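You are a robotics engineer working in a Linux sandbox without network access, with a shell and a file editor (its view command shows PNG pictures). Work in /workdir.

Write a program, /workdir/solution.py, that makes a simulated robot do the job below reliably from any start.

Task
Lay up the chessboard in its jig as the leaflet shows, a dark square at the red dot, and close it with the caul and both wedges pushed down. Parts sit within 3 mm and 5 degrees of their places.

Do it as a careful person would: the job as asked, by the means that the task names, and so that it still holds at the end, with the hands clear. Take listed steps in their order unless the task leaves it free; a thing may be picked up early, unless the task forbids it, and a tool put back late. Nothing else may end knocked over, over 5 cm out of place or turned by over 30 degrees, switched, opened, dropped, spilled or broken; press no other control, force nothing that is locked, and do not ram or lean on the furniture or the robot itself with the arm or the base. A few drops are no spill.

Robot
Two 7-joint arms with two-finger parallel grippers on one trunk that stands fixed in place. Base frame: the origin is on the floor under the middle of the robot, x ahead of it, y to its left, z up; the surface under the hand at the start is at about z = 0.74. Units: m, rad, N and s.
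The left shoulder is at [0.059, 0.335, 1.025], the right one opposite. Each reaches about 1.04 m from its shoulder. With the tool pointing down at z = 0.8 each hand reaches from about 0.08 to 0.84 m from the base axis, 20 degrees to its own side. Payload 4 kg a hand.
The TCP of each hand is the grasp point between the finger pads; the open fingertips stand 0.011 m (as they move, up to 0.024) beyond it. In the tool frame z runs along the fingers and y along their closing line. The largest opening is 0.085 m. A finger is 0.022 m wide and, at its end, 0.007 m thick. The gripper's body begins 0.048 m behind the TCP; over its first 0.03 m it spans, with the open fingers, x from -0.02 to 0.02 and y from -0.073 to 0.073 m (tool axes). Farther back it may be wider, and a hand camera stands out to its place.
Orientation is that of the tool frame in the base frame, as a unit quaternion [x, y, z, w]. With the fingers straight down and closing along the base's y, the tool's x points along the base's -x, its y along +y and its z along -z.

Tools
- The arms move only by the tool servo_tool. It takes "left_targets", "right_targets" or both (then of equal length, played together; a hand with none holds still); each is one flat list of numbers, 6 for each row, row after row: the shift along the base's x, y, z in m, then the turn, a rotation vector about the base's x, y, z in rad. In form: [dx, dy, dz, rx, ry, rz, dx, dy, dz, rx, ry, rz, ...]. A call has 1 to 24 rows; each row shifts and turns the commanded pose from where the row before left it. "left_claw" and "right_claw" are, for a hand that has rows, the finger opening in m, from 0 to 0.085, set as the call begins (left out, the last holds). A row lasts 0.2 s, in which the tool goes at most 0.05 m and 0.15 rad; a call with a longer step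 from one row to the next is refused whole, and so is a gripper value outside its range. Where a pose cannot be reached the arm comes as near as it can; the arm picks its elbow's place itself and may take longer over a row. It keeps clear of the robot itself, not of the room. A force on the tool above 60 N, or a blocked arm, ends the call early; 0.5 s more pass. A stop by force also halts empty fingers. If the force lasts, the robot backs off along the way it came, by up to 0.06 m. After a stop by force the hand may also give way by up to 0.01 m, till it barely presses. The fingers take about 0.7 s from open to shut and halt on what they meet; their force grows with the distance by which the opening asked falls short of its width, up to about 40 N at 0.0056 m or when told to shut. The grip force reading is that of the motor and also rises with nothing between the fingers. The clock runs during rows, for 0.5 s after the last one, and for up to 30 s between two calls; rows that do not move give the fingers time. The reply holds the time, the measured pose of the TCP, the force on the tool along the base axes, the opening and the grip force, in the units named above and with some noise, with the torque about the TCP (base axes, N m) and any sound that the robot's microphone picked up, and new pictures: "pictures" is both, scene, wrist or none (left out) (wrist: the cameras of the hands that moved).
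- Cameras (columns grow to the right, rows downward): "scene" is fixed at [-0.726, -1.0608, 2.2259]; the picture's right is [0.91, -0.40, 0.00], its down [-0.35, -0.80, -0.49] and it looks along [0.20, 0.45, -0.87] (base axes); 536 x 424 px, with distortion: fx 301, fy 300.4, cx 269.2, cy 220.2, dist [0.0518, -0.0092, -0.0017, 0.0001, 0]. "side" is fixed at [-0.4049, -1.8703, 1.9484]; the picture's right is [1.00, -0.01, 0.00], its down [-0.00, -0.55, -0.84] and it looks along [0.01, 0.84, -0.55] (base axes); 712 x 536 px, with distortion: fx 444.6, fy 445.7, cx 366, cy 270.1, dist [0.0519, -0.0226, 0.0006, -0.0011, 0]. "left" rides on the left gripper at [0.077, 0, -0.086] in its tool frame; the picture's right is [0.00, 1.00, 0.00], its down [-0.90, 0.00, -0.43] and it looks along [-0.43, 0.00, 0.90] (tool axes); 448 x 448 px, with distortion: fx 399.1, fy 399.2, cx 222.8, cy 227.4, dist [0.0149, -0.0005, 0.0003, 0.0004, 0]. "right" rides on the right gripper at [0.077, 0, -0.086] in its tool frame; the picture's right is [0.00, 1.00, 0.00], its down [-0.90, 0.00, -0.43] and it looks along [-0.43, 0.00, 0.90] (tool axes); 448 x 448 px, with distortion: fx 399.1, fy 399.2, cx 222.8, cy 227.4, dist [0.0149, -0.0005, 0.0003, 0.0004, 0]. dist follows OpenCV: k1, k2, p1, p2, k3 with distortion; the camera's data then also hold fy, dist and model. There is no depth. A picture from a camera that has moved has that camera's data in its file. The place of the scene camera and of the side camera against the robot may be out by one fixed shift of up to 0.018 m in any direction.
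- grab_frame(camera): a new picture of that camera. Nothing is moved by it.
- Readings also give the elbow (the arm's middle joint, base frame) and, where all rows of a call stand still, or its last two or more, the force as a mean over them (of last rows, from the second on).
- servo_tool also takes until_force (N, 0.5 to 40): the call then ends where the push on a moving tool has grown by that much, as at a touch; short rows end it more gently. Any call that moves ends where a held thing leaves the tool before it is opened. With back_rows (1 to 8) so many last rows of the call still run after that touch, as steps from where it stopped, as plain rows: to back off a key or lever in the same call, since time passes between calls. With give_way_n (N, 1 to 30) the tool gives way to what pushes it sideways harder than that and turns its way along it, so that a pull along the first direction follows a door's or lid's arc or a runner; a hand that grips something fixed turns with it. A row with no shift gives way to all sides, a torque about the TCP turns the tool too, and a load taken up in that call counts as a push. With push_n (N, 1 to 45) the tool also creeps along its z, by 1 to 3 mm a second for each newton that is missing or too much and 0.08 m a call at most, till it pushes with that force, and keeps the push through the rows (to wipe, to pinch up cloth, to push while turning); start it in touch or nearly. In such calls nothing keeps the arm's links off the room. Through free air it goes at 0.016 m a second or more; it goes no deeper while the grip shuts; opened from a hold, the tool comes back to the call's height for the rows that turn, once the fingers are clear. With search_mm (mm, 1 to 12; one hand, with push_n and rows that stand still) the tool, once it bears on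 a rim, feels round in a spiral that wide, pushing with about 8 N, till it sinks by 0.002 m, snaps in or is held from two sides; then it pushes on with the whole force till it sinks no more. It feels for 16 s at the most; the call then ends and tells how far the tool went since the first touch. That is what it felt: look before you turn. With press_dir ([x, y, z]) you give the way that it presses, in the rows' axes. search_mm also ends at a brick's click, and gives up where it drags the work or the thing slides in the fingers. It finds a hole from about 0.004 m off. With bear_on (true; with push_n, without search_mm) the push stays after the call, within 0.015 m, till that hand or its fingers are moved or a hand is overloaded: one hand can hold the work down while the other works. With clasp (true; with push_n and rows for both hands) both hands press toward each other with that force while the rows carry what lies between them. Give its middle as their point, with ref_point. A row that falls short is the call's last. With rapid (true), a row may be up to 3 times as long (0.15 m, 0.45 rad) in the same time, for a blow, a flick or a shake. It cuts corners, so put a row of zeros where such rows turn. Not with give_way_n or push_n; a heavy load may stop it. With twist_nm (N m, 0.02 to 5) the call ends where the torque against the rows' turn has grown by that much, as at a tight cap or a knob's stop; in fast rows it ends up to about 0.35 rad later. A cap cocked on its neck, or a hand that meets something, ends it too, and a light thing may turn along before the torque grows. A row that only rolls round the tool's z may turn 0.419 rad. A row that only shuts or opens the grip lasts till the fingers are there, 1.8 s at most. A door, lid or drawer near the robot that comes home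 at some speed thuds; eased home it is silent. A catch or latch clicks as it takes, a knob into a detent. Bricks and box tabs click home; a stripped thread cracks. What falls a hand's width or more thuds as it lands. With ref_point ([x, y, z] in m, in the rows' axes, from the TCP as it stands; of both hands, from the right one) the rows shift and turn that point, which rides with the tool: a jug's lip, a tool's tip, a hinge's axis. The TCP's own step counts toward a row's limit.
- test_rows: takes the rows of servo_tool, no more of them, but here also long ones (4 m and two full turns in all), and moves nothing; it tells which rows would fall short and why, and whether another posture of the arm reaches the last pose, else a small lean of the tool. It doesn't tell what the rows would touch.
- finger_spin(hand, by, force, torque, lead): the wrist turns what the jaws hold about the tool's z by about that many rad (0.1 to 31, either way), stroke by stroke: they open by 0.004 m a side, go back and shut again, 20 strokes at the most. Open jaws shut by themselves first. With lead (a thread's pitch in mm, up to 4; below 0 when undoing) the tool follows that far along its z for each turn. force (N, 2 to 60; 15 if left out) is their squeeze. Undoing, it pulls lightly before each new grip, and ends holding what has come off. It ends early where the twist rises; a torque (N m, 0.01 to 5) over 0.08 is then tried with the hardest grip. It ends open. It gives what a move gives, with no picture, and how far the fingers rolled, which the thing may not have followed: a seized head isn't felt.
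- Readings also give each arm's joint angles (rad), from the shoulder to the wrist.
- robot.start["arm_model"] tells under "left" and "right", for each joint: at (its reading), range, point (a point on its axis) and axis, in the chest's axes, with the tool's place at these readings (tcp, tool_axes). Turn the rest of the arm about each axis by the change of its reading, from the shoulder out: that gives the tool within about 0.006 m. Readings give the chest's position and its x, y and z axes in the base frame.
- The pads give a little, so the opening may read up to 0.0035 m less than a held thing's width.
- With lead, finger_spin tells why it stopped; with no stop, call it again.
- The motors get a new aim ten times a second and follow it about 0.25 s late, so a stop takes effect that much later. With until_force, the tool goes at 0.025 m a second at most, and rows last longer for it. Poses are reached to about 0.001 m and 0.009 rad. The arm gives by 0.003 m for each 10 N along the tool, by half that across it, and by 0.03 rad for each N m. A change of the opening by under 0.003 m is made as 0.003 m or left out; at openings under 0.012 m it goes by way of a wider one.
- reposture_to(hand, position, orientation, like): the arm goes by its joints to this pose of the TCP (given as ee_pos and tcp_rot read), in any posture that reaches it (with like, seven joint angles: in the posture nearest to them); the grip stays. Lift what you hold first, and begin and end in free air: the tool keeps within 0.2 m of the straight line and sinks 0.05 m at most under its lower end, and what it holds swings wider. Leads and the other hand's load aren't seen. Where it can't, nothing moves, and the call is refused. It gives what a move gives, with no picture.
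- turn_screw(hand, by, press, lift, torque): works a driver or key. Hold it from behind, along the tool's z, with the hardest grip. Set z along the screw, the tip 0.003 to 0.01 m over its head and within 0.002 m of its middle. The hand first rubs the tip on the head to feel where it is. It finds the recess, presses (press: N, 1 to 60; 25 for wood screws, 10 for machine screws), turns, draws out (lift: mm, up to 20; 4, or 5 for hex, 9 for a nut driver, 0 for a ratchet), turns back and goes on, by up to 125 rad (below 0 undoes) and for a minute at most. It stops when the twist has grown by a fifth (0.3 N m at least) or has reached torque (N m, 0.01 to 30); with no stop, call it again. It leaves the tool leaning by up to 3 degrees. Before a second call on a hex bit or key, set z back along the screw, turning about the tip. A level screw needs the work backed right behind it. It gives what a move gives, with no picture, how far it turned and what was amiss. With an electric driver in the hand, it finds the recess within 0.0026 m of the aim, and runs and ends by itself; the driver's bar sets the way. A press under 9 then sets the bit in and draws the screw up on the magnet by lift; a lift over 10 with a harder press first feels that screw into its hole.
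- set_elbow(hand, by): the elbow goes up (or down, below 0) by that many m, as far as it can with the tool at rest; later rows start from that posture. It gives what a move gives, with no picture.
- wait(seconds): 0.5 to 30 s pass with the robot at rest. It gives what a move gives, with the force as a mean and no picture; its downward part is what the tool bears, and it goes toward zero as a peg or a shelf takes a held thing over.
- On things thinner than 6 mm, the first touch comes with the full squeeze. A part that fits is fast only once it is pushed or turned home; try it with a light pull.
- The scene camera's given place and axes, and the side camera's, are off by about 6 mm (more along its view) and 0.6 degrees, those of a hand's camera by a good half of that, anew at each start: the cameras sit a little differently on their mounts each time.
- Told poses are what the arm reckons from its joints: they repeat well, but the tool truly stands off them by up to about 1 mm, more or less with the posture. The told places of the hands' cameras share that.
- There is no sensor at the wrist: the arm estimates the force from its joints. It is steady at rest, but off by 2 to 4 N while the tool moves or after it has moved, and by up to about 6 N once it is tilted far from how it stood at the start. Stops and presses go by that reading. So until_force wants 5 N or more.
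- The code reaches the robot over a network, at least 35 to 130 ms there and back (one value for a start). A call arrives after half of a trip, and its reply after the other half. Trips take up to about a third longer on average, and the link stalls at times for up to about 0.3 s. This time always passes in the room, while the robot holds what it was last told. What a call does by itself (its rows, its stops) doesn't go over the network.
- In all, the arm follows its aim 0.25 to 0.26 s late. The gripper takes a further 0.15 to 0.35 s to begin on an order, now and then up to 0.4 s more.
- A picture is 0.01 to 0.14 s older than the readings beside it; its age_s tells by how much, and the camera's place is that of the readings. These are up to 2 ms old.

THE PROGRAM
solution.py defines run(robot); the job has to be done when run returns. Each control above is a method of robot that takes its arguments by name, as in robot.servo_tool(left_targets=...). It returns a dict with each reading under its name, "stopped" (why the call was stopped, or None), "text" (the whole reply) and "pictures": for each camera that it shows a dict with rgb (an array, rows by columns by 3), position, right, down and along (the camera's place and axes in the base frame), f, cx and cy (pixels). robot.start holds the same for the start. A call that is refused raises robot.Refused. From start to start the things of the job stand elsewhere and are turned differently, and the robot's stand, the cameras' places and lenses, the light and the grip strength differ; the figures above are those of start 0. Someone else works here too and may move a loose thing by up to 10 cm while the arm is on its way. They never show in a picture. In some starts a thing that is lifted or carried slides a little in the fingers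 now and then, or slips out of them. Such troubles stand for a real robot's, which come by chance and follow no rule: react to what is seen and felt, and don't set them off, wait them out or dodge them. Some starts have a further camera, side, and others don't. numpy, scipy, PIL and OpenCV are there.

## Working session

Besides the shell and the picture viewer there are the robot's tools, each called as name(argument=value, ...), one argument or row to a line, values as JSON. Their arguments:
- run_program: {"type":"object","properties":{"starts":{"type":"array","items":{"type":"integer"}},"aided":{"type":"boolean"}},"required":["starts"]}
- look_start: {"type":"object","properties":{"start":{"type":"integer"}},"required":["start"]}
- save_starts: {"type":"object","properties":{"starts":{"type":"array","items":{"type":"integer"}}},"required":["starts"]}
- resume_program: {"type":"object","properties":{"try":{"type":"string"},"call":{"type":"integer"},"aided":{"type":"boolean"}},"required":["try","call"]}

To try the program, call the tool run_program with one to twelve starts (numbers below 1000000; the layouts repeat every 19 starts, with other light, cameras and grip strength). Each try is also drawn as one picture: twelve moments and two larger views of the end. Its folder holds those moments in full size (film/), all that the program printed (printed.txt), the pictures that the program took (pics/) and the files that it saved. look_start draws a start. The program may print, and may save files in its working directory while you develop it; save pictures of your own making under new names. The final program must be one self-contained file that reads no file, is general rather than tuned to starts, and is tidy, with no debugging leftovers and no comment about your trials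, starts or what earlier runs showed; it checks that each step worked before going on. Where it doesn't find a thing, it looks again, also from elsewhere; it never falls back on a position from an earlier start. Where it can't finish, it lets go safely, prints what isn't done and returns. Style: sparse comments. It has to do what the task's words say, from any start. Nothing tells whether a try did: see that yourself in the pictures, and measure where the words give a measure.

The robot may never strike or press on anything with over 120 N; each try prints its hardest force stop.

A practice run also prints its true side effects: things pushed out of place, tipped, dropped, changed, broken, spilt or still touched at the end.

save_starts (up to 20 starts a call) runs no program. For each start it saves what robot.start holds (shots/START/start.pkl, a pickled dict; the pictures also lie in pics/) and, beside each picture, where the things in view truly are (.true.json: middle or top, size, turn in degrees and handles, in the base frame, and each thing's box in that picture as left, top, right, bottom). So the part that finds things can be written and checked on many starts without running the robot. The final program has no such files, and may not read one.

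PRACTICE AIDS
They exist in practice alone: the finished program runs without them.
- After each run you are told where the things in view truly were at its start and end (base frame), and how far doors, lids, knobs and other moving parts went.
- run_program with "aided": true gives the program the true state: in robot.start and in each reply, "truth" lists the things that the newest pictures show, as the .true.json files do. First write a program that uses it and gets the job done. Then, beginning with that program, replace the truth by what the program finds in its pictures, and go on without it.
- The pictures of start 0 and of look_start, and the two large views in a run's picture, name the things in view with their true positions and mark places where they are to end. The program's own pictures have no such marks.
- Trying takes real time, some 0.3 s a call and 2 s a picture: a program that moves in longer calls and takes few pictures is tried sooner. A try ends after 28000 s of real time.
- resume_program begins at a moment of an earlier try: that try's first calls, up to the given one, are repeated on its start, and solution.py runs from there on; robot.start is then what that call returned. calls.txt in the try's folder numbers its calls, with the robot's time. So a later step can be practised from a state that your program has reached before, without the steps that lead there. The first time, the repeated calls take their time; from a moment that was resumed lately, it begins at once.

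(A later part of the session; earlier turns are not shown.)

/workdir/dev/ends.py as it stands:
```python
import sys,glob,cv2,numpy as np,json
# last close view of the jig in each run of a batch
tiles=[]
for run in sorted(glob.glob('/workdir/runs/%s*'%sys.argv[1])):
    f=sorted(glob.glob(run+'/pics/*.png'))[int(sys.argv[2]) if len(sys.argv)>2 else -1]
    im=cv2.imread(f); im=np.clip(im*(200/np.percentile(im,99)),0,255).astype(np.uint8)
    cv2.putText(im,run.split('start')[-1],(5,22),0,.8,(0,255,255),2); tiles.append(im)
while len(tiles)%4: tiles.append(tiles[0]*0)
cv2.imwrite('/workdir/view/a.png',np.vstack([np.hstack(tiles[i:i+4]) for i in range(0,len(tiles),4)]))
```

run_program(
  starts=[815704,72178,202918,148579,470535,591661,314623,481710,684669,134563,722253,318067],
)

```text
start 815704: the program ran to its end; ended at 761 s after 334 calls; force stops 0; side effects: none; picture: runs/029_start815704/film.png
truly, at the start (base frame, m): checkered strip middle [0.648, 0.242, 0.749], turned -103.0 degrees; checkered strip middle [0.662, 0.305, 0.749], turned 91.0 degrees; checkered strip middle [0.497, 0.2, 0.749], turned 11.0 degrees; checkered strip middle [0.606, 0.489, 0.749], turned 82.0 degrees; checkered strip middle [0.696, -0.256, 0.749], turned -91.0 degrees; checkered strip middle [0.481, -0.179, 0.749], turned -153.0 degrees; checkered strip middle [0.708, -0.421, 0.749], turned 5.0 degrees; checkered strip middle [0.495, -0.48, 0.749], turned -30.0 degrees; red caul middle [0.719, 0.398, 0.755], turned 106.0 degrees; cherry wedge middle [0.533, -0.315, 0.761], turned 135.0 degrees; cherry wedge middle [0.618, -0.351, 0.761], turned 61.0 degrees
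truly, at the end (base frame, m): checkered strip middle [0.655, 0.102, 0.761], turned 90.0 degrees; checkered strip middle [0.655, 0.078, 0.761], turned -90.0 degrees; checkered strip middle [0.656, 0.126, 0.761], turned -90.0 degrees; checkered strip middle [0.655, 0.03, 0.761], turned -90.0 degrees; checkered strip middle [0.655, 0.054, 0.761], turned 90.0 degrees; checkered strip middle [0.655, -0.018, 0.761], turned -90.0 degrees; checkered strip middle [0.656, -0.042, 0.761], turned 90.0 degrees; checkered strip middle [0.656, 0.006, 0.761], turned 90.0 degrees; red caul middle [0.654, -0.062, 0.767], turned -90.0 degrees; cherry wedge middle [0.707, -0.08, 0.773], turned -90.0 degrees; cherry wedge middle [0.603, -0.081, 0.773], turned -90.0 degrees; pointed oak bar middle [0.595, 0.599, 0.749], turned 1.0 degrees; pointed oak bar middle [0.595, 0.646, 0.749], turned 5.0 degrees; pointed oak bar middle [0.595, 0.693, 0.749], turned -2.0 degrees; pointed oak bar middle [0.71, 0.599, 0.749], turned 3.0 degrees

start 72178: the program ran to its end; ended at 797 s after 350 calls; force stops 0; side effects: none; picture: runs/029_start72178/film.png
truly, at the start (base frame, m): checkered strip middle [0.493, 0.156, 0.749], turned -89.0 degrees; checkered strip middle [0.546, 0.208, 0.749], turned -91.0 degrees; checkered strip middle [0.664, 0.258, 0.749], turned 94.0 degrees; checkered strip middle [0.57, 0.329, 0.749], turned -88.0 degrees; checkered strip middle [0.545, -0.228, 0.749], turned 92.0 degrees; checkered strip middle [0.595, -0.275, 0.749], turned 90.0 degrees; checkered strip middle [0.646, -0.337, 0.749], turned -93.0 degrees; checkered strip middle [0.619, -0.406, 0.749], turned 84.0 degrees; red caul middle [0.613, 0.375, 0.755], turned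 91.0 degrees; cherry wedge middle [0.482, -0.468, 0.761], turned -143.0 degrees; cherry wedge middle [0.749, -0.486, 0.761], turned -74.0 degrees
truly, at the end (base frame, m): checkered strip middle [0.604, 0.052, 0.761], turned 90.0 degrees; checkered strip middle [0.605, 0.028, 0.761], turned -90.0 degrees; checkered strip middle [0.605, 0.004, 0.761], turned 90.0 degrees; checkered strip middle [0.605, -0.02, 0.761], turned -90.0 degrees; checkered strip middle [0.605, -0.068, 0.761], turned -90.0 degrees; checkered strip middle [0.605, -0.044, 0.761], turned 90.0 degrees; checkered strip middle [0.606, -0.092, 0.761], turned 90.0 degrees; checkered strip middle [0.605, 0.076, 0.761], turned -90.0 degrees; red caul middle [0.605, -0.112, 0.767], turned -90.0 degrees; cherry wedge middle [0.658, -0.131, 0.773], turned -90.0 degrees; cherry wedge middle [0.554, -0.131, 0.773], turned -90.0 degrees; pointed oak bar middle [0.545, 0.549, 0.749], turned 1.0 degrees; pointed oak bar middle [0.545, 0.596, 0.749], turned 5.0 degrees; pointed oak bar middle [0.545, 0.643, 0.749], turned -2.0 degrees; pointed oak bar middle [0.66, 0.549, 0.749], turned 3.0 degrees; pointed oak bar middle [0.66, 0.596, 0.749], turned -5.0 degrees
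Setback with 0 of 11 parts laid: stopped in row 1 (right hand): the held thing left the tool; the commanded pose is now the measured one.
Setback with 0 of 11 parts laid: the strip has moved.

start 202918: the program ran to its end; ended at 820 s after 367 calls; force stops 0; side effects: none; picture: runs/029_start202918/film.png
truly, at the start (base frame, m): checkered strip middle [0.456, 0.163, 0.749], turned -60.0 degrees; checkered strip middle [0.435, -0.131, 0.749], turned -165.0 degrees; checkered strip middle [0.662, 0.263, 0.749], turned -99.0 degrees; checkered strip middle [0.519, 0.346, 0.749], turned -101.0 degrees; checkered strip middle [0.583, -0.203, 0.749], turned 91.0 degrees; checkered strip middle [0.6, -0.268, 0.749], turned 87.0 degrees; checkered strip middle [0.495, -0.473, 0.749], turned 100.0 degrees; checkered strip middle [0.579, -0.377, 0.749], turned -84.0 degrees; red caul middle [0.615, 0.453, 0.755], turned -121.0 degrees; cherry wedge middle [0.65, -0.321, 0.761], turned 125.0 degrees; cherry wedge middle [0.736, -0.467, 0.761], turned -38.0 degrees; leaflet middle [0.85, -0.146, 0.873], turned -99.0 degrees
truly, at the end (base frame, m): checkered strip middle [0.605, 0.004, 0.761], turned 90.0 degrees; checkered strip middle [0.605, -0.068, 0.761], turned -90.0 degrees; checkered strip middle [0.605, 0.028, 0.761], turned -90.0 degrees; checkered strip middle [0.605, -0.044, 0.761], turned 90.0 degrees; checkered strip middle [0.605, -0.092, 0.761], turned 90.0 degrees; checkered strip middle [0.605, 0.052, 0.761], turned 90.0 degrees; checkered strip middle [0.605, 0.076, 0.761], turned -90.0 degrees; checkered strip middle [0.605, -0.02, 0.761], turned -90.0 degrees; red caul middle [0.604, -0.112, 0.767], turned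 90.0 degrees; cherry wedge middle [0.553, -0.131, 0.773], turned -90.0 degrees; cherry wedge middle [0.657, -0.131, 0.773], turned -90.0 degrees; pointed oak bar middle [0.545, 0.549, 0.749], turned 1.0 degrees; pointed oak bar middle [0.545, 0.596, 0.749], turned 5.0 degrees; pointed oak bar middle [0.545, 0.643, 0.749], turned -2.0 degrees; pointed oak bar middle [0.66, 0.549, 0.749], turned 3.0 degrees; pointed oak bar middle [0.66, 0.596, 0.749], turned -5.0 degrees
Setback with 2 of 11 parts laid: the strip has moved.
Setback with 5 of 11 parts laid: stopped in row 6 (left hand): the held thing left the tool; the commanded pose is now the measured one.
Setback with 5 of 11 parts laid: stopped in row 9 (left hand): the held thing left the tool; the commanded pose is now the measured one.

start 148579: the program ran to its end; ended at 780 s after 348 calls; force stops 0; side effects: none; picture: runs/029_start148579/film.png
truly, at the start (base frame, m): checkered strip middle [0.495, 0.24, 0.749], turned -73.0 degrees; checkered strip middle [0.776, 0.255, 0.749], turned -89.0 degrees; checkered strip middle [0.5, 0.436, 0.749], turned -84.0 degrees; checkered strip middle [0.582, 0.315, 0.749], turned -93.0 degrees; checkered strip middle [0.336, -0.359, 0.749], turned 27.0 degrees; checkered strip middle [0.455, -0.152, 0.749], turned 61.0 degrees; checkered strip middle [0.598, -0.25, 0.749], turned -98.0 degrees; checkered strip middle [0.571, -0.324, 0.749], turned 77.0 degrees; red caul middle [0.667, 0.506, 0.755], turned -101.0 degrees; cherry wedge middle [0.568, -0.412, 0.761], turned 95.0 degrees; cherry wedge middle [0.756, -0.342, 0.761], turned 59.0 degrees; pointed oak bar middle [0.545, 0.599, 0.749], turned 1.0 degrees
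truly, at the end (base frame, m): checkered strip middle [0.606, 0.054, 0.761], turned 90.0 degrees; checkered strip middle [0.605, -0.042, 0.761], turned 90.0 degrees; checkered strip middle [0.605, 0.102, 0.761], turned 90.0 degrees; checkered strip middle [0.605, 0.078, 0.761], turned -90.0 degrees; checkered strip middle [0.605, -0.018, 0.761], turned -90.0 degrees; checkered strip middle [0.605, 0.006, 0.761], turned 90.0 degrees; checkered strip middle [0.606, 0.03, 0.761], turned -90.0 degrees; checkered strip middle [0.605, 0.126, 0.761], turned -90.0 degrees; red caul middle [0.604, -0.062, 0.767], turned -90.0 degrees; cherry wedge middle [0.657, -0.081, 0.773], turned -90.0 degrees; cherry wedge middle [0.554, -0.081, 0.773], turned -90.0 degrees; pointed oak bar middle [0.545, 0.599, 0.749], turned 1.0 degrees; pointed oak bar middle [0.545, 0.646, 0.749], turned 5.0 degrees; pointed oak bar middle [0.66, 0.599, 0.749], turned 3.0 degrees; pointed oak bar middle [0.545, 0.693, 0.749], turned -2.0 degrees; pointed oak bar middle [0.66, 0.646, 0.749], turned -5.0 degrees

start 470535: the program ran to its end; ended at 907 s after 386 calls; force stops 0; side effects: none; picture: runs/029_start470535/film.png
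truly, at the start (base frame, m): checkered strip middle [0.503, 0.142, 0.749], turned -80.0 degrees; checkered strip middle [0.535, 0.218, 0.749], turned -85.0 degrees; checkered strip middle [0.606, 0.27, 0.749], turned 90.0 degrees; checkered strip middle [0.594, 0.348, 0.749], turned 77.0 degrees; checkered strip middle [0.539, -0.201, 0.749], turned 87.0 degrees; checkered strip middle [0.69, -0.255, 0.749], turned 95.0 degrees; checkered strip middle [0.601, -0.316, 0.749], turned -95.0 degrees; checkered strip middle [0.682, -0.387, 0.749], turned -102.0 degrees; red caul middle [0.648, 0.428, 0.755], turned -89.0 degrees; cherry wedge middle [0.461, -0.381, 0.761], turned 56.0 degrees; cherry wedge middle [0.581, -0.467, 0.761], turned -117.0 degrees; leaflet middle [0.874, 0.053, 0.873], turned -78.0 degrees
truly, at the end (base frame, m): checkered strip middle [0.605, -0.044, 0.761], turned 90.0 degrees; checkered strip middle [0.604, 0.052, 0.761], turned 90.0 degrees; checkered strip middle [0.605, 0.028, 0.761], turned -90.0 degrees; checkered strip middle [0.605, 0.076, 0.761], turned -90.0 degrees; checkered strip middle [0.605, -0.068, 0.761], turned -90.0 degrees; checkered strip middle [0.604, -0.092, 0.761], turned -90.0 degrees; checkered strip middle [0.605, 0.004, 0.761], turned 90.0 degrees; checkered strip middle [0.605, -0.02, 0.761], turned -90.0 degrees; red caul middle [0.605, -0.112, 0.767], turned -90.0 degrees; cherry wedge middle [0.657, -0.131, 0.773], turned -90.0 degrees; cherry wedge middle [0.553, -0.131, 0.773], turned -90.0 degrees; pointed oak bar middle [0.545, 0.549, 0.749], turned 1.0 degrees; pointed oak bar middle [0.545, 0.596, 0.749], turned 5.0 degrees; pointed oak bar middle [0.545, 0.643, 0.749], turned -2.0 degrees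; pointed oak bar middle [0.66, 0.549, 0.749], turned 3.0 degrees; pointed oak bar middle [0.66, 0.596, 0.749], turned -5.0 degrees
Setback with 0 of 11 parts laid: stopped in row 6 (right hand): the held thing left the tool; the commanded pose is now the measured one.
Setback with 2 of 11 parts laid: the strip has moved.

start 591661: the program ran to its end; ended at 893 s after 381 calls; force stops 0; side effects: none; picture: runs/029_start591661/film.png
truly, at the start (base frame, m): checkered strip middle [0.572, 0.094, 0.749], turned 78.0 degrees; checkered strip middle [0.786, 0.148, 0.749], turned -84.0 degrees; checkered strip middle [0.588, 0.257, 0.749], turned 69.0 degrees; checkered strip middle [0.718, 0.405, 0.749], turned 96.0 degrees; checkered strip middle [0.651, -0.29, 0.749], turned 92.0 degrees; checkered strip middle [0.435, -0.179, 0.749], turned -173.0 degrees; checkered strip middle [0.619, -0.376, 0.749], turned -95.0 degrees; checkered strip middle [0.54, -0.447, 0.749], turned -95.0 degrees; red caul middle [0.426, 0.217, 0.755], turned 168.0 degrees; cherry wedge middle [0.521, -0.534, 0.761], turned -60.0 degrees; cherry wedge middle [0.844, -0.467, 0.761], turned -69.0 degrees
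truly, at the end (base frame, m): checkered strip middle [0.605, -0.142, 0.761], turned 90.0 degrees; checkered strip middle [0.604, -0.118, 0.761], turned -90.0 degrees; checkered strip middle [0.604, -0.094, 0.761], turned 90.0 degrees; checkered strip middle [0.605, -0.07, 0.761], turned -90.0 degrees; checkered strip middle [0.605, 0.002, 0.761], turned 90.0 degrees; checkered strip middle [0.605, -0.046, 0.761], turned 90.0 degrees; checkered strip middle [0.605, -0.022, 0.761], turned -90.0 degrees; checkered strip middle [0.605, 0.026, 0.761], turned -90.0 degrees; red caul middle [0.605, -0.162, 0.767], turned 90.0 degrees; cherry wedge middle [0.553, -0.181, 0.773], turned -90.0 degrees; cherry wedge middle [0.657, -0.181, 0.773], turned -90.0 degrees; pointed oak bar middle [0.545, 0.499, 0.749], turned 1.0 degrees; pointed oak bar middle [0.545, 0.546, 0.749], turned 5.0 degrees; pointed oak bar middle [0.545, 0.593, 0.749], turned -2.0 degrees; pointed oak bar middle [0.66, 0.499, 0.749], turned 3.0 degrees; pointed oak bar middle [0.545, 0.64, 0.749], turned 5.0 degrees
Setback with 9 of 11 parts laid: stopped in row 12 (right hand): the held thing left the tool; the commanded pose is now the measured one.

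start 314623: the program ran to its end; ended at 722 s after 326 calls; force stops 0; side effects: none; picture: runs/029_start314623/film.png
truly, at the start (base frame, m): checkered strip middle [0.618, 0.167, 0.749], turned -92.0 degrees; checkered strip middle [0.635, 0.214, 0.749], turned -90.0 degrees; checkered strip middle [0.652, 0.265, 0.749], turned 90.0 degrees; checkered strip middle [0.665, 0.351, 0.749], turned -62.0 degrees; checkered strip middle [0.603, -0.228, 0.749], turned 88.0 degrees; checkered strip middle [0.403, -0.08, 0.749], turned -11.0 degrees; checkered strip middle [0.457, -0.484, 0.749], turned 95.0 degrees; checkered strip middle [0.516, -0.42, 0.749], turned 90.0 degrees; red caul middle [0.46, 0.412, 0.755], turned 109.0 degrees; cherry wedge middle [0.432, -0.216, 0.761], turned 165.0 degrees; cherry wedge middle [0.678, -0.316, 0.761], turned -52.0 degrees; leaflet middle [0.877, -0.067, 0.873], turned -85.0 degrees
truly, at the end (base frame, m): checkered strip middle [0.605, 0.004, 0.761], turned 90.0 degrees; checkered strip middle [0.605, -0.02, 0.761], turned -90.0 degrees; checkered strip middle [0.605, 0.028, 0.761], turned -90.0 degrees; checkered strip middle [0.605, -0.092, 0.761], turned 90.0 degrees; checkered strip middle [0.605, 0.052, 0.761], turned 90.0 degrees; checkered strip middle [0.605, -0.068, 0.761], turned -90.0 degrees; checkered strip middle [0.605, -0.044, 0.761], turned 90.0 degrees; checkered strip middle [0.605, 0.076, 0.761], turned -90.0 degrees; red caul middle [0.604, -0.112, 0.767], turned 90.0 degrees; cherry wedge middle [0.554, -0.131, 0.773], turned -90.0 degrees; cherry wedge middle [0.657, -0.131, 0.773], turned -90.0 degrees; pointed oak bar middle [0.545, 0.549, 0.749], turned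 1.0 degrees; pointed oak bar middle [0.545, 0.596, 0.749], turned 5.0 degrees; pointed oak bar middle [0.545, 0.643, 0.749], turned -2.0 degrees; pointed oak bar middle [0.66, 0.549, 0.749], turned 3.0 degrees; pointed oak bar middle [0.66, 0.596, 0.749], turned -5.0 degrees

start 481710: the program ran to its end; ended at 756 s after 335 calls; force stops 0; side effects: none; picture: runs/029_start481710/film.png
truly, at the start (base frame, m): checkered strip middle [0.644, 0.151, 0.749], turned -96.0 degrees; checkered strip middle [0.632, 0.211, 0.749], turned -84.0 degrees; checkered strip middle [0.622, 0.269, 0.749], turned 85.0 degrees; checkered strip middle [0.538, 0.347, 0.749], turned -93.0 degrees; checkered strip middle [0.572, -0.222, 0.749], turned 94.0 degrees; checkered strip middle [0.445, 0.015, 0.749], turned 179.0 degrees; checkered strip middle [0.608, -0.321, 0.749], turned -101.0 degrees; checkered strip middle [0.63, -0.435, 0.749], turned -78.0 degrees; red caul middle [0.571, 0.423, 0.755], turned -111.0 degrees; cherry wedge middle [0.487, -0.428, 0.761], turned -101.0 degrees; cherry wedge middle [0.753, -0.542, 0.761], turned -24.0 degrees
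truly, at the end (base frame, m): checkered strip middle [0.605, 0.052, 0.761], turned 90.0 degrees; checkered strip middle [0.605, 0.028, 0.761], turned -90.0 degrees; checkered strip middle [0.605, 0.004, 0.761], turned 90.0 degrees; checkered strip middle [0.605, -0.092, 0.761], turned 90.0 degrees; checkered strip middle [0.605, -0.044, 0.761], turned 90.0 degrees; checkered strip middle [0.605, 0.076, 0.761], turned -90.0 degrees; checkered strip middle [0.605, -0.068, 0.761], turned -90.0 degrees; checkered strip middle [0.605, -0.02, 0.761], turned -90.0 degrees; red caul middle [0.605, -0.112, 0.767], turned -90.0 degrees; cherry wedge middle [0.657, -0.131, 0.773], turned -90.0 degrees; pointed oak bar middle [0.545, 0.549, 0.749], turned 1.0 degrees; pointed oak bar middle [0.545, 0.596, 0.749], turned 5.0 degrees; pointed oak bar middle [0.545, 0.643, 0.749], turned -2.0 degrees; pointed oak bar middle [0.66, 0.549, 0.749], turned 3.0 degrees; pointed oak bar middle [0.66, 0.596, 0.749], turned -5.0 degrees; pointed oak bar middle [0.545, 0.69, 0.749], turned 5.0 degrees
Setback with 8 of 11 parts laid: stopped in row 24 (left hand): the held thing left the tool; the commanded pose is now the measured one.

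start 684669: the program ran to its end; ended at 810 s after 345 calls; force stops 0; side effects: none; picture: runs/029_start684669/film.png
truly, at the start (base frame, m): checkered strip middle [0.496, -0.086, 0.749], turned -164.0 degrees; checkered strip middle [0.649, 0.12, 0.749], turned -71.0 degrees; checkered strip middle [0.576, 0.196, 0.749], turned 93.0 degrees; checkered strip middle [0.754, 0.416, 0.749], turned 79.0 degrees; checkered strip middle [0.64, -0.276, 0.749], turned -91.0 degrees; checkered strip middle [0.64, -0.335, 0.749], turned 90.0 degrees; checkered strip middle [0.659, -0.383, 0.749], turned -91.0 degrees; checkered strip middle [0.802, -0.524, 0.749], turned -148.0 degrees; red caul middle [0.492, 0.296, 0.755], turned 96.0 degrees; cherry wedge middle [0.512, -0.393, 0.761], turned 115.0 degrees; cherry wedge middle [0.628, -0.477, 0.761], turned 139.0 degrees
truly, at the end (base frame, m): checkered strip middle [0.655, -0.07, 0.761], turned -90.0 degrees; checkered strip middle [0.655, 0.002, 0.761], turned 90.0 degrees; checkered strip middle [0.655, -0.118, 0.761], turned -90.0 degrees; checkered strip middle [0.654, -0.094, 0.761], turned 90.0 degrees; checkered strip middle [0.655, -0.046, 0.761], turned 90.0 degrees; checkered strip middle [0.655, 0.026, 0.761], turned -90.0 degrees; checkered strip middle [0.655, -0.022, 0.761], turned -90.0 degrees; checkered strip middle [0.655, -0.142, 0.761], turned 90.0 degrees; red caul middle [0.654, -0.162, 0.767], turned -90.0 degrees; cherry wedge middle [0.706, -0.181, 0.773], turned -90.0 degrees; cherry wedge middle [0.603, -0.181, 0.773], turned -90.0 degrees; pointed oak bar middle [0.595, 0.499, 0.749], turned 1.0 degrees; pointed oak bar middle [0.595, 0.546, 0.749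], turned 5.0 degrees; pointed oak bar middle [0.595, 0.593, 0.749], turned -2.0 degrees; pointed oak bar middle [0.595, 0.64, 0.749], turned 5.0 degrees; pointed oak bar middle [0.71, 0.499, 0.749], turned 3.0 degrees

start 134563: the program ran to its end; ended at 880 s after 385 calls; force stops 0; side effects: none; picture: runs/029_start134563/film.png
truly, at the start (base frame, m): checkered strip middle [0.623, 0.248, 0.749], turned -90.0 degrees; checkered strip middle [0.458, 0.51, 0.749], turned -91.0 degrees; checkered strip middle [0.486, 0.359, 0.749], turned -87.0 degrees; checkered strip middle [0.749, 0.332, 0.749], turned -112.0 degrees; checkered strip middle [0.541, -0.129, 0.749], turned 88.0 degrees; checkered strip middle [0.568, -0.186, 0.749], turned 98.0 degrees; checkered strip middle [0.644, -0.245, 0.749], turned 89.0 degrees; checkered strip middle [0.583, -0.316, 0.749], turned -88.0 degrees; red caul middle [0.713, 0.479, 0.755], turned -95.0 degrees; cherry wedge middle [0.403, -0.209, 0.761], turned 5.0 degrees; cherry wedge middle [0.537, -0.402, 0.761], turned 84.0 degrees
truly, at the end (base frame, m): checkered strip middle [0.605, 0.176, 0.761], turned -90.0 degrees; checkered strip middle [0.606, 0.08, 0.761], turned -90.0 degrees; checkered strip middle [0.605, 0.152, 0.761], turned 90.0 degrees; checkered strip middle [0.605, 0.128, 0.761], turned -90.0 degrees; checkered strip middle [0.605, 0.032, 0.761], turned -90.0 degrees; checkered strip middle [0.605, 0.008, 0.761], turned 90.0 degrees; checkered strip middle [0.605, 0.056, 0.761], turned 90.0 degrees; checkered strip middle [0.605, 0.104, 0.761], turned 90.0 degrees; red caul middle [0.604, -0.012, 0.767], turned 90.0 degrees; cherry wedge middle [0.656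, -0.031, 0.773], turned -90.0 degrees; cherry wedge middle [0.553, -0.031, 0.773], turned -90.0 degrees; pointed oak bar middle [0.545, 0.649, 0.749], turned 1.0 degrees; pointed oak bar middle [0.545, 0.696, 0.749], turned 5.0 degrees; pointed oak bar middle [0.66, 0.649, 0.749], turned 3.0 degrees; pointed oak bar middle [0.545, 0.743, 0.749], turned -2.0 degrees
Setback with 2 of 11 parts laid: the strip has moved.
Setback with 7 of 11 parts laid: stopped in row 10 (right hand): the held thing left the tool; the commanded pose is now the measured one.
Setback with 8 of 11 parts laid: stopped in row 12 (left hand): the held thing left the tool; the commanded pose is now the measured one.

start 722253: the program ran to its end; ended at 844 s after 359 calls; force stops 0; side effects: none; picture: runs/029_start722253/film.png
truly, at the start (base frame, m): checkered strip middle [0.694, 0.158, 0.749], turned -85.0 degrees; checkered strip middle [0.605, 0.218, 0.749], turned -88.0 degrees; checkered strip middle [0.642, 0.273, 0.749], turned 85.0 degrees; checkered strip middle [0.776, 0.351, 0.749], turned -96.0 degrees; checkered strip middle [0.487, -0.217, 0.749], turned -169.0 degrees; checkered strip middle [0.764, -0.262, 0.749], turned -79.0 degrees; checkered strip middle [0.598, -0.329, 0.749], turned -13.0 degrees; checkered strip middle [0.879, -0.383, 0.749], turned -111.0 degrees; red caul middle [0.732, 0.444, 0.755], turned 73.0 degrees; cherry wedge middle [0.39, -0.44, 0.761], turned 117.0 degrees; cherry wedge middle [0.678, -0.352, 0.761], turned -164.0 degrees; leaflet middle [0.924, 0.058, 0.873], turned -95.0 degrees
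truly, at the end (base frame, m): checkered strip middle [0.655, 0.076, 0.761], turned -90.0 degrees; checkered strip middle [0.654, 0.052, 0.761], turned 90.0 degrees; checkered strip middle [0.655, -0.02, 0.761], turned -90.0 degrees; checkered strip middle [0.655, -0.068, 0.761], turned -90.0 degrees; checkered strip middle [0.656, 0.004, 0.761], turned 90.0 degrees; checkered strip middle [0.655, -0.044, 0.761], turned 90.0 degrees; checkered strip middle [0.656, 0.028, 0.761], turned -90.0 degrees; checkered strip middle [0.655, -0.092, 0.761], turned 90.0 degrees; red caul middle [0.654, -0.112, 0.767], turned 90.0 degrees; cherry wedge middle [0.707, -0.131, 0.773], turned -90.0 degrees; cherry wedge middle [0.603, -0.131, 0.773], turned -90.0 degrees; pointed oak bar middle [0.595, 0.549, 0.749], turned 1.0 degrees; pointed oak bar middle [0.595, 0.596, 0.749], turned 5.0 degrees; pointed oak bar middle [0.595, 0.643, 0.749], turned -2.0 degrees; pointed oak bar middle [0.71, 0.549, 0.749], turned 3.0 degrees; pointed oak bar middle [0.595, 0.69, 0.749], turned 5.0 degrees

start 318067: the program ran to its end; ended at 784 s after 325 calls; force stops 0; side effects: none; picture: runs/029_start318067/film.png
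truly, at the start (base frame, m): checkered strip middle [0.668, 0.105, 0.749], turned 91.0 degrees; checkered strip middle [0.63, 0.153, 0.749], turned -93.0 degrees; checkered strip middle [0.685, 0.236, 0.749], turned 92.0 degrees; checkered strip middle [0.75, 0.415, 0.749], turned -94.0 degrees; checkered strip middle [0.512, -0.291, 0.749], turned 82.0 degrees; checkered strip middle [0.76, -0.378, 0.749], turned -94.0 degrees; checkered strip middle [0.571, -0.595, 0.749], turned -81.0 degrees; checkered strip middle [0.66, -0.492, 0.749], turned -79.0 degrees; red caul middle [0.377, 0.244, 0.755], turned -95.0 degrees; cherry wedge middle [0.512, -0.393, 0.761], turned -75.0 degrees; cherry wedge middle [0.678, -0.315, 0.761], turned 97.0 degrees
truly, at the end (base frame, m): checkered strip middle [0.605, -0.142, 0.761], turned 90.0 degrees; checkered strip middle [0.605, -0.046, 0.761], turned 90.0 degrees; checkered strip middle [0.605, -0.094, 0.761], turned 90.0 degrees; checkered strip middle [0.604, -0.022, 0.761], turned -90.0 degrees; checkered strip middle [0.605, 0.002, 0.761], turned 90.0 degrees; checkered strip middle [0.605, -0.118, 0.761], turned -90.0 degrees; checkered strip middle [0.604, 0.026, 0.761], turned -90.0 degrees; checkered strip middle [0.605, -0.07, 0.761], turned -90.0 degrees; red caul middle [0.604, -0.162, 0.767], turned -90.0 degrees; cherry wedge middle [0.657, -0.181, 0.773], turned -90.0 degrees; cherry wedge middle [0.552, -0.181, 0.773], turned -90.0 degrees; pointed oak bar middle [0.545, 0.499, 0.749], turned 1.0 degrees; pointed oak bar middle [0.545, 0.546, 0.749], turned 5.0 degrees; pointed oak bar middle [0.545, 0.593, 0.749], turned -2.0 degrees; pointed oak bar middle [0.66, 0.499, 0.749], turned 3.0 degrees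; pointed oak bar middle [0.545, 0.64, 0.749], turned 5.0 degrees
```

```bash
cd /workdir && python dev/ends.py 029 -2 && cp view/a.png view/b.png && python dev/ends.py 029 -1
```

```text
(no output)
```

View /workdir/view/b.png

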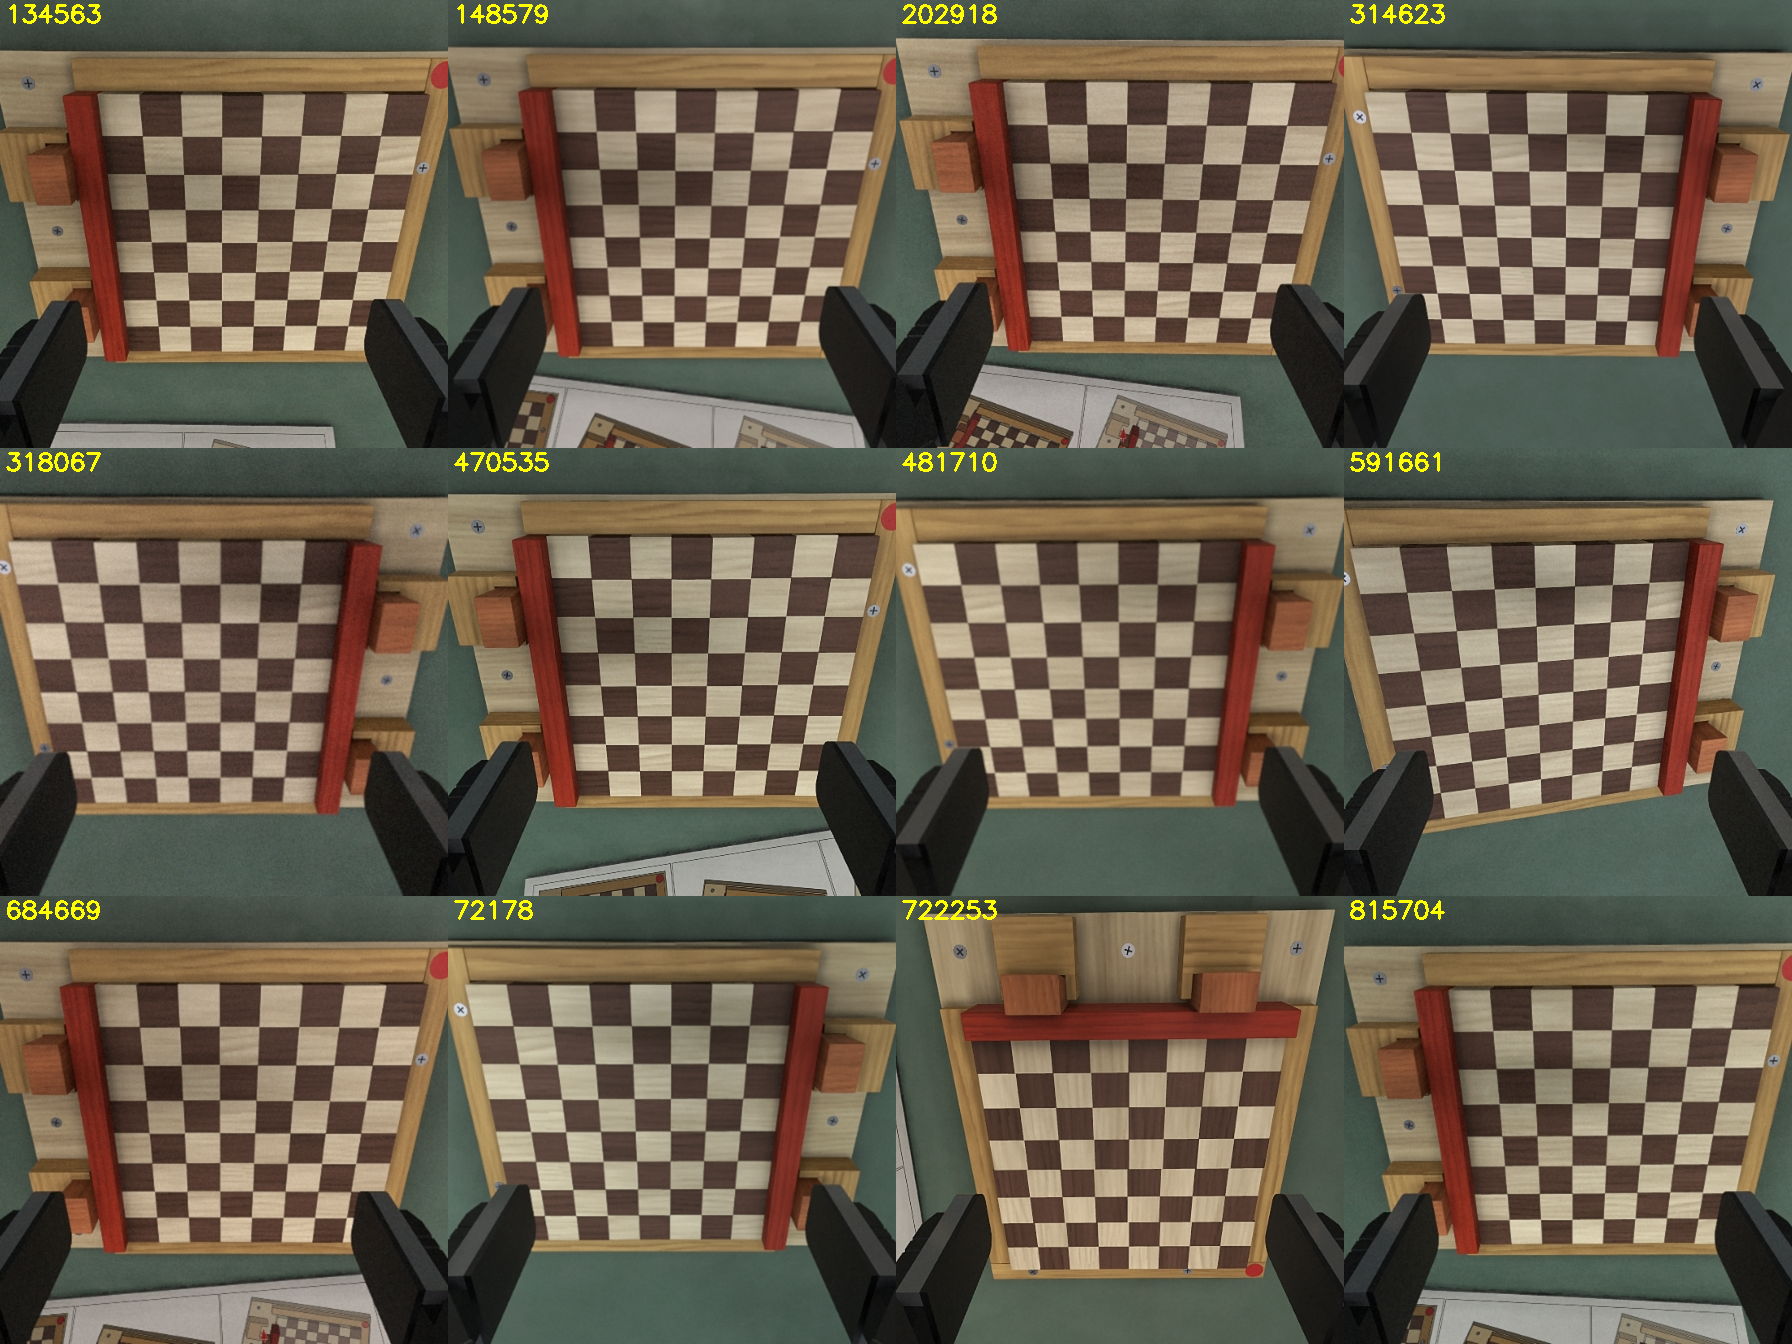

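View /workdir/view/a.png

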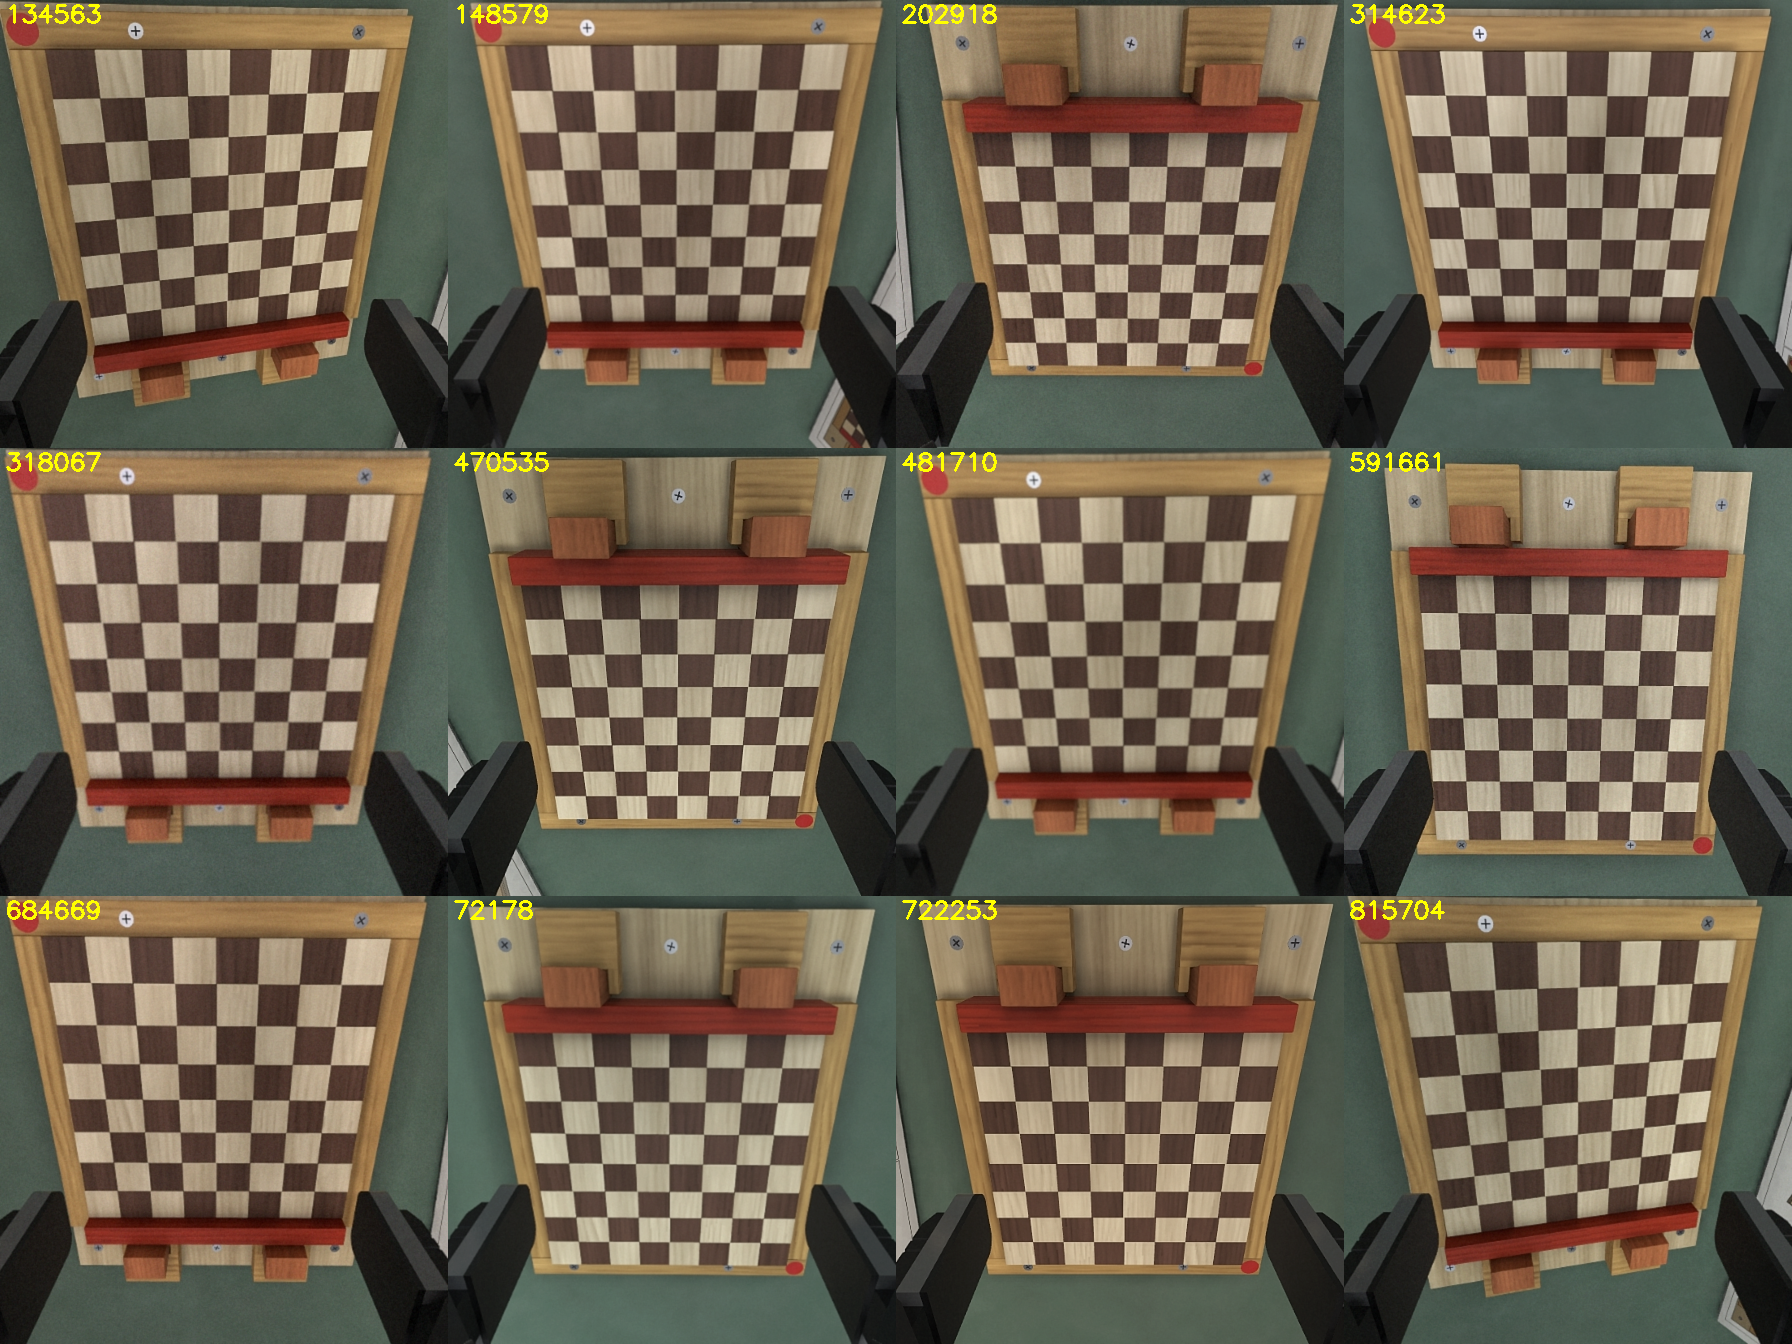

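```bash
cd /workdir && R=runs/029_start470535; ls $R $R/pics | head -80 | tr '\n' ' '; echo; sed -n 20,75p $R/calls.txt | cut -c1-150
```

```text
runs/029_start470535: calls.txt film film.png pics printed.txt solution.py  runs/029_start470535/pics: 000_left.json 000_left.png 000_right.json 000_right.png 000_scene.json 000_scene.png 000_side.json 000_side.png 003_left.json 003_left.png 004_left.json 004_left.png 005_left.json 005_left.png 007_left.json 007_left.png 010_right.json 010_right.png 011_right.json 011_right.png 012_right.json 012_right.png 014_right.json 014_right.png 015_right.json 015_right.png 017_right.json 017_right.png 020_right.json 020_right.png 022_right.json 022_right.png 024_right.json 024_right.png 027_left.json 027_left.png 028_left.json 028_left.png 030_left.json 030_left.png 033_left.json 033_left.png 035_left.json 035_left.png 039_right.json 039_right.png 041_right.json 041_right.png 054_right.json 054_right.png 057_left.json 057_left.png 060_left.json 060_left.png 069_left.json 069_left.png 082_left.json 082_left.png 090_left.json 090_left.png 091_left.json 091_left.png 094_left.json 094_left.png 102_left.json 102_left.png 115_left.json 115_left.png 122_left.json 122_left.png 123_left.json 
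20 70.2 s servo_tool
21 74.1 s servo_tool
22 79.6 s servo_tool
23 83.6 s servo_tool
24 84.6 s servo_tool
25 84.6 s grab_frame
26 109.3 s servo_tool
27 112.6 s servo_tool
28 114.9 s servo_tool
29 117.7 s servo_tool
30 119.6 s servo_tool
31 120.5 s servo_tool
32 121.5 s servo_tool
33 122.5 s servo_tool
34 124.5 s servo_tool
35 126.1 s servo_tool
36 127.2 s wait
37 128.2 s servo_tool
38 129.2 s wait
39 130.2 s servo_tool
40 134.4 s servo_tool
41 139.5 s servo_tool
42 142.4 s servo_tool
43 144.5 s servo_tool
44 147.3 s servo_tool
45 149.2 s servo_tool
46 150.1 s servo_tool
47 151.1 s servo_tool
48 152.1 s servo_tool
49 154.1 s servo_tool
50 159.5 s servo_tool
51 160.9 s servo_tool
52 162.0 s servo_tool
53 162.9 s servo_tool
54 163.9 s servo_tool
55 164.9 s servo_tool
56 166.5 s servo_tool
57 168.3 s servo_tool
58 169.6 s servo_tool
59 170.8 s servo_tool
60 172.7 s servo_tool
61 174.5 s servo_tool
62 176.1 s servo_tool
63 177.7 s servo_tool
64 181.4 s servo_tool
65 183.4 s servo_tool
66 187.4 s servo_tool
67 189.2 s servo_tool
68 190.8 s servo_tool
69 191.9 s servo_tool
70 195.7 s servo_tool
71 197.8 s servo_tool
72 200.6 s servo_tool
73 202.4 s servo_tool
74 203.4 s servo_tool
75 204.3 s servo_tool
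```

View /workdir/runs/029_start470535/film.png

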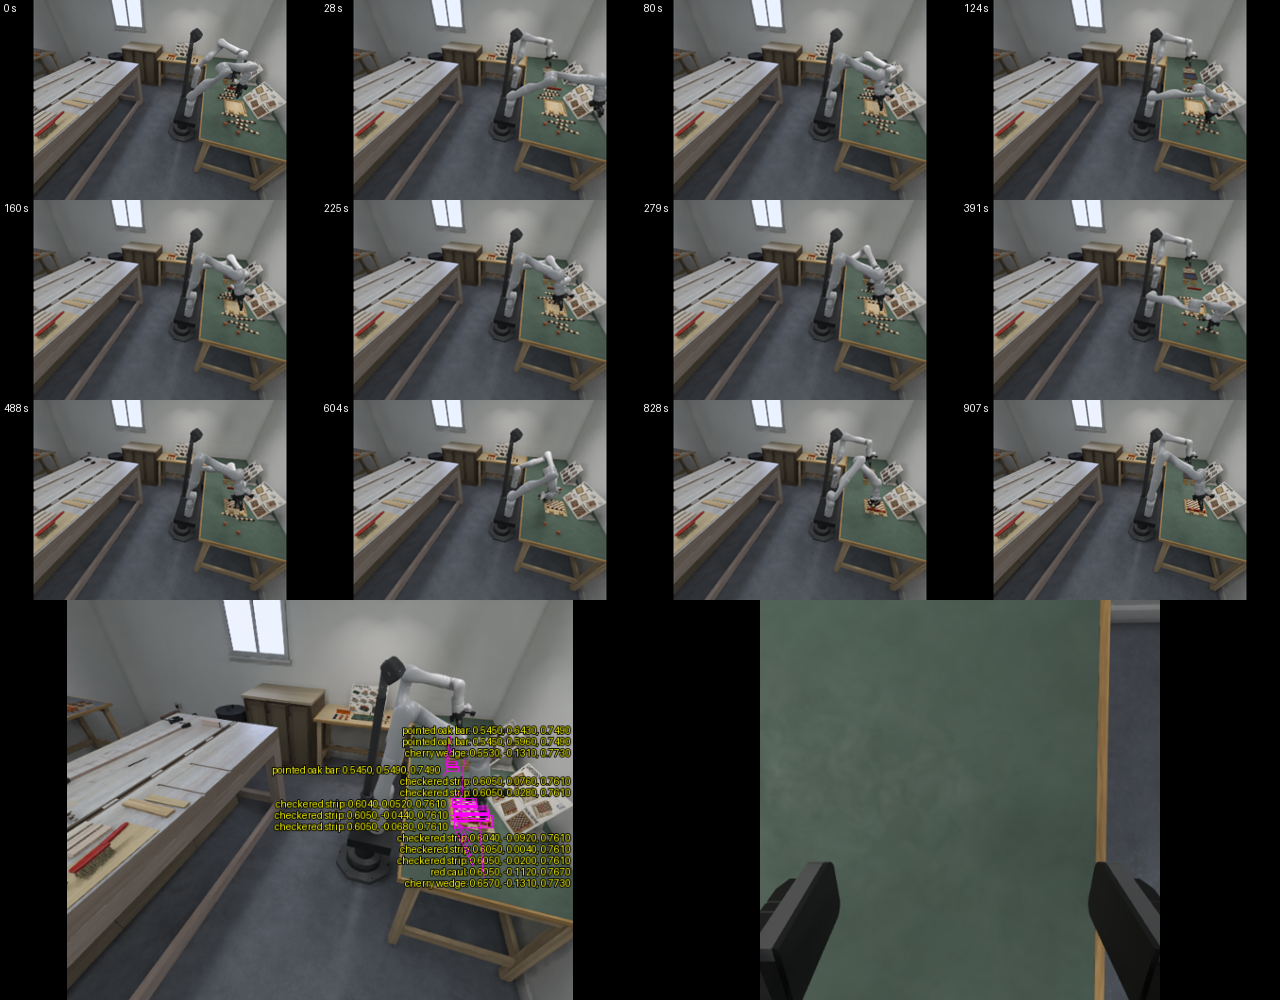

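```bash
cd /workdir && R=runs/029_start470535; ls $R/pics/*.png | xargs -n1 basename | tr '\n' ' '; python - <<'E'
import cv2,glob,os,numpy as np
R='/workdir/runs/029_start470535/pics/'
fs=sorted(glob.glob(R+'*t.png'))
n=lambda f:int(os.path.basename(f)[:3])
sel=[f for f in fs if 28<=n(f)<=41][:6]+[f for f in fs if 225<=n(f)<=300][:14]
T=[]
for f in sel:
    im=cv2.resize(cv2.imread(f),(336,336)); cv2.putText(im,os.path.basename(f)[:-4],(5,20),0,.6,(0,255,255),2); T.append(im)
while len(T)%5: T.append(T[0]*0)
cv2.imwrite('/workdir/view/a.png',np.vstack([np.hstack(T[i:i+5]) for i in range(0,len(T),5)]))
E
```

```text
000_left.png 000_right.png 000_scene.png 000_side.png 003_left.png 004_left.png 005_left.png 007_left.png 010_right.png 011_right.png 012_right.png 014_right.png 015_right.png 017_right.png 020_right.png 022_right.png 024_right.png 027_left.png 028_left.png 030_left.png 033_left.png 035_left.png 039_right.png 041_right.png 054_right.png 057_left.png 060_left.png 069_left.png 082_left.png 090_left.png 091_left.png 094_left.png 102_left.png 115_left.png 122_left.png 123_left.png 126_left.png 132_left.png 134_left.png 136_left.png 144_left.png 156_left.png 163_left.png 166_right.png 169_right.png 176_right.png 189_right.png 196_right.png 197_right.png 199_right.png 203_right.png 216_right.png 222_right.png 226_left.png 228_left.png 235_left.png 248_left.png 255_left.png 258_right.png 260_right.png 266_right.png 278_right.png 285_right.png 286_right.png 288_right.png 289_right.png 290_right.png 293_right.png 298_right.png 308_left.png 312_left.png 313_left.png 316_left.png 323_left.png 335_left.png 342_left.png 343_left.png 345_left.png 352_left.png 365_left.png 368_right.png 370_right.png 375_right.png 387_right.png 395_right.png 397_right.png 399_right.png 403_right.png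 416_right.png 422_right.png 427_right.png 429_right.png 
```

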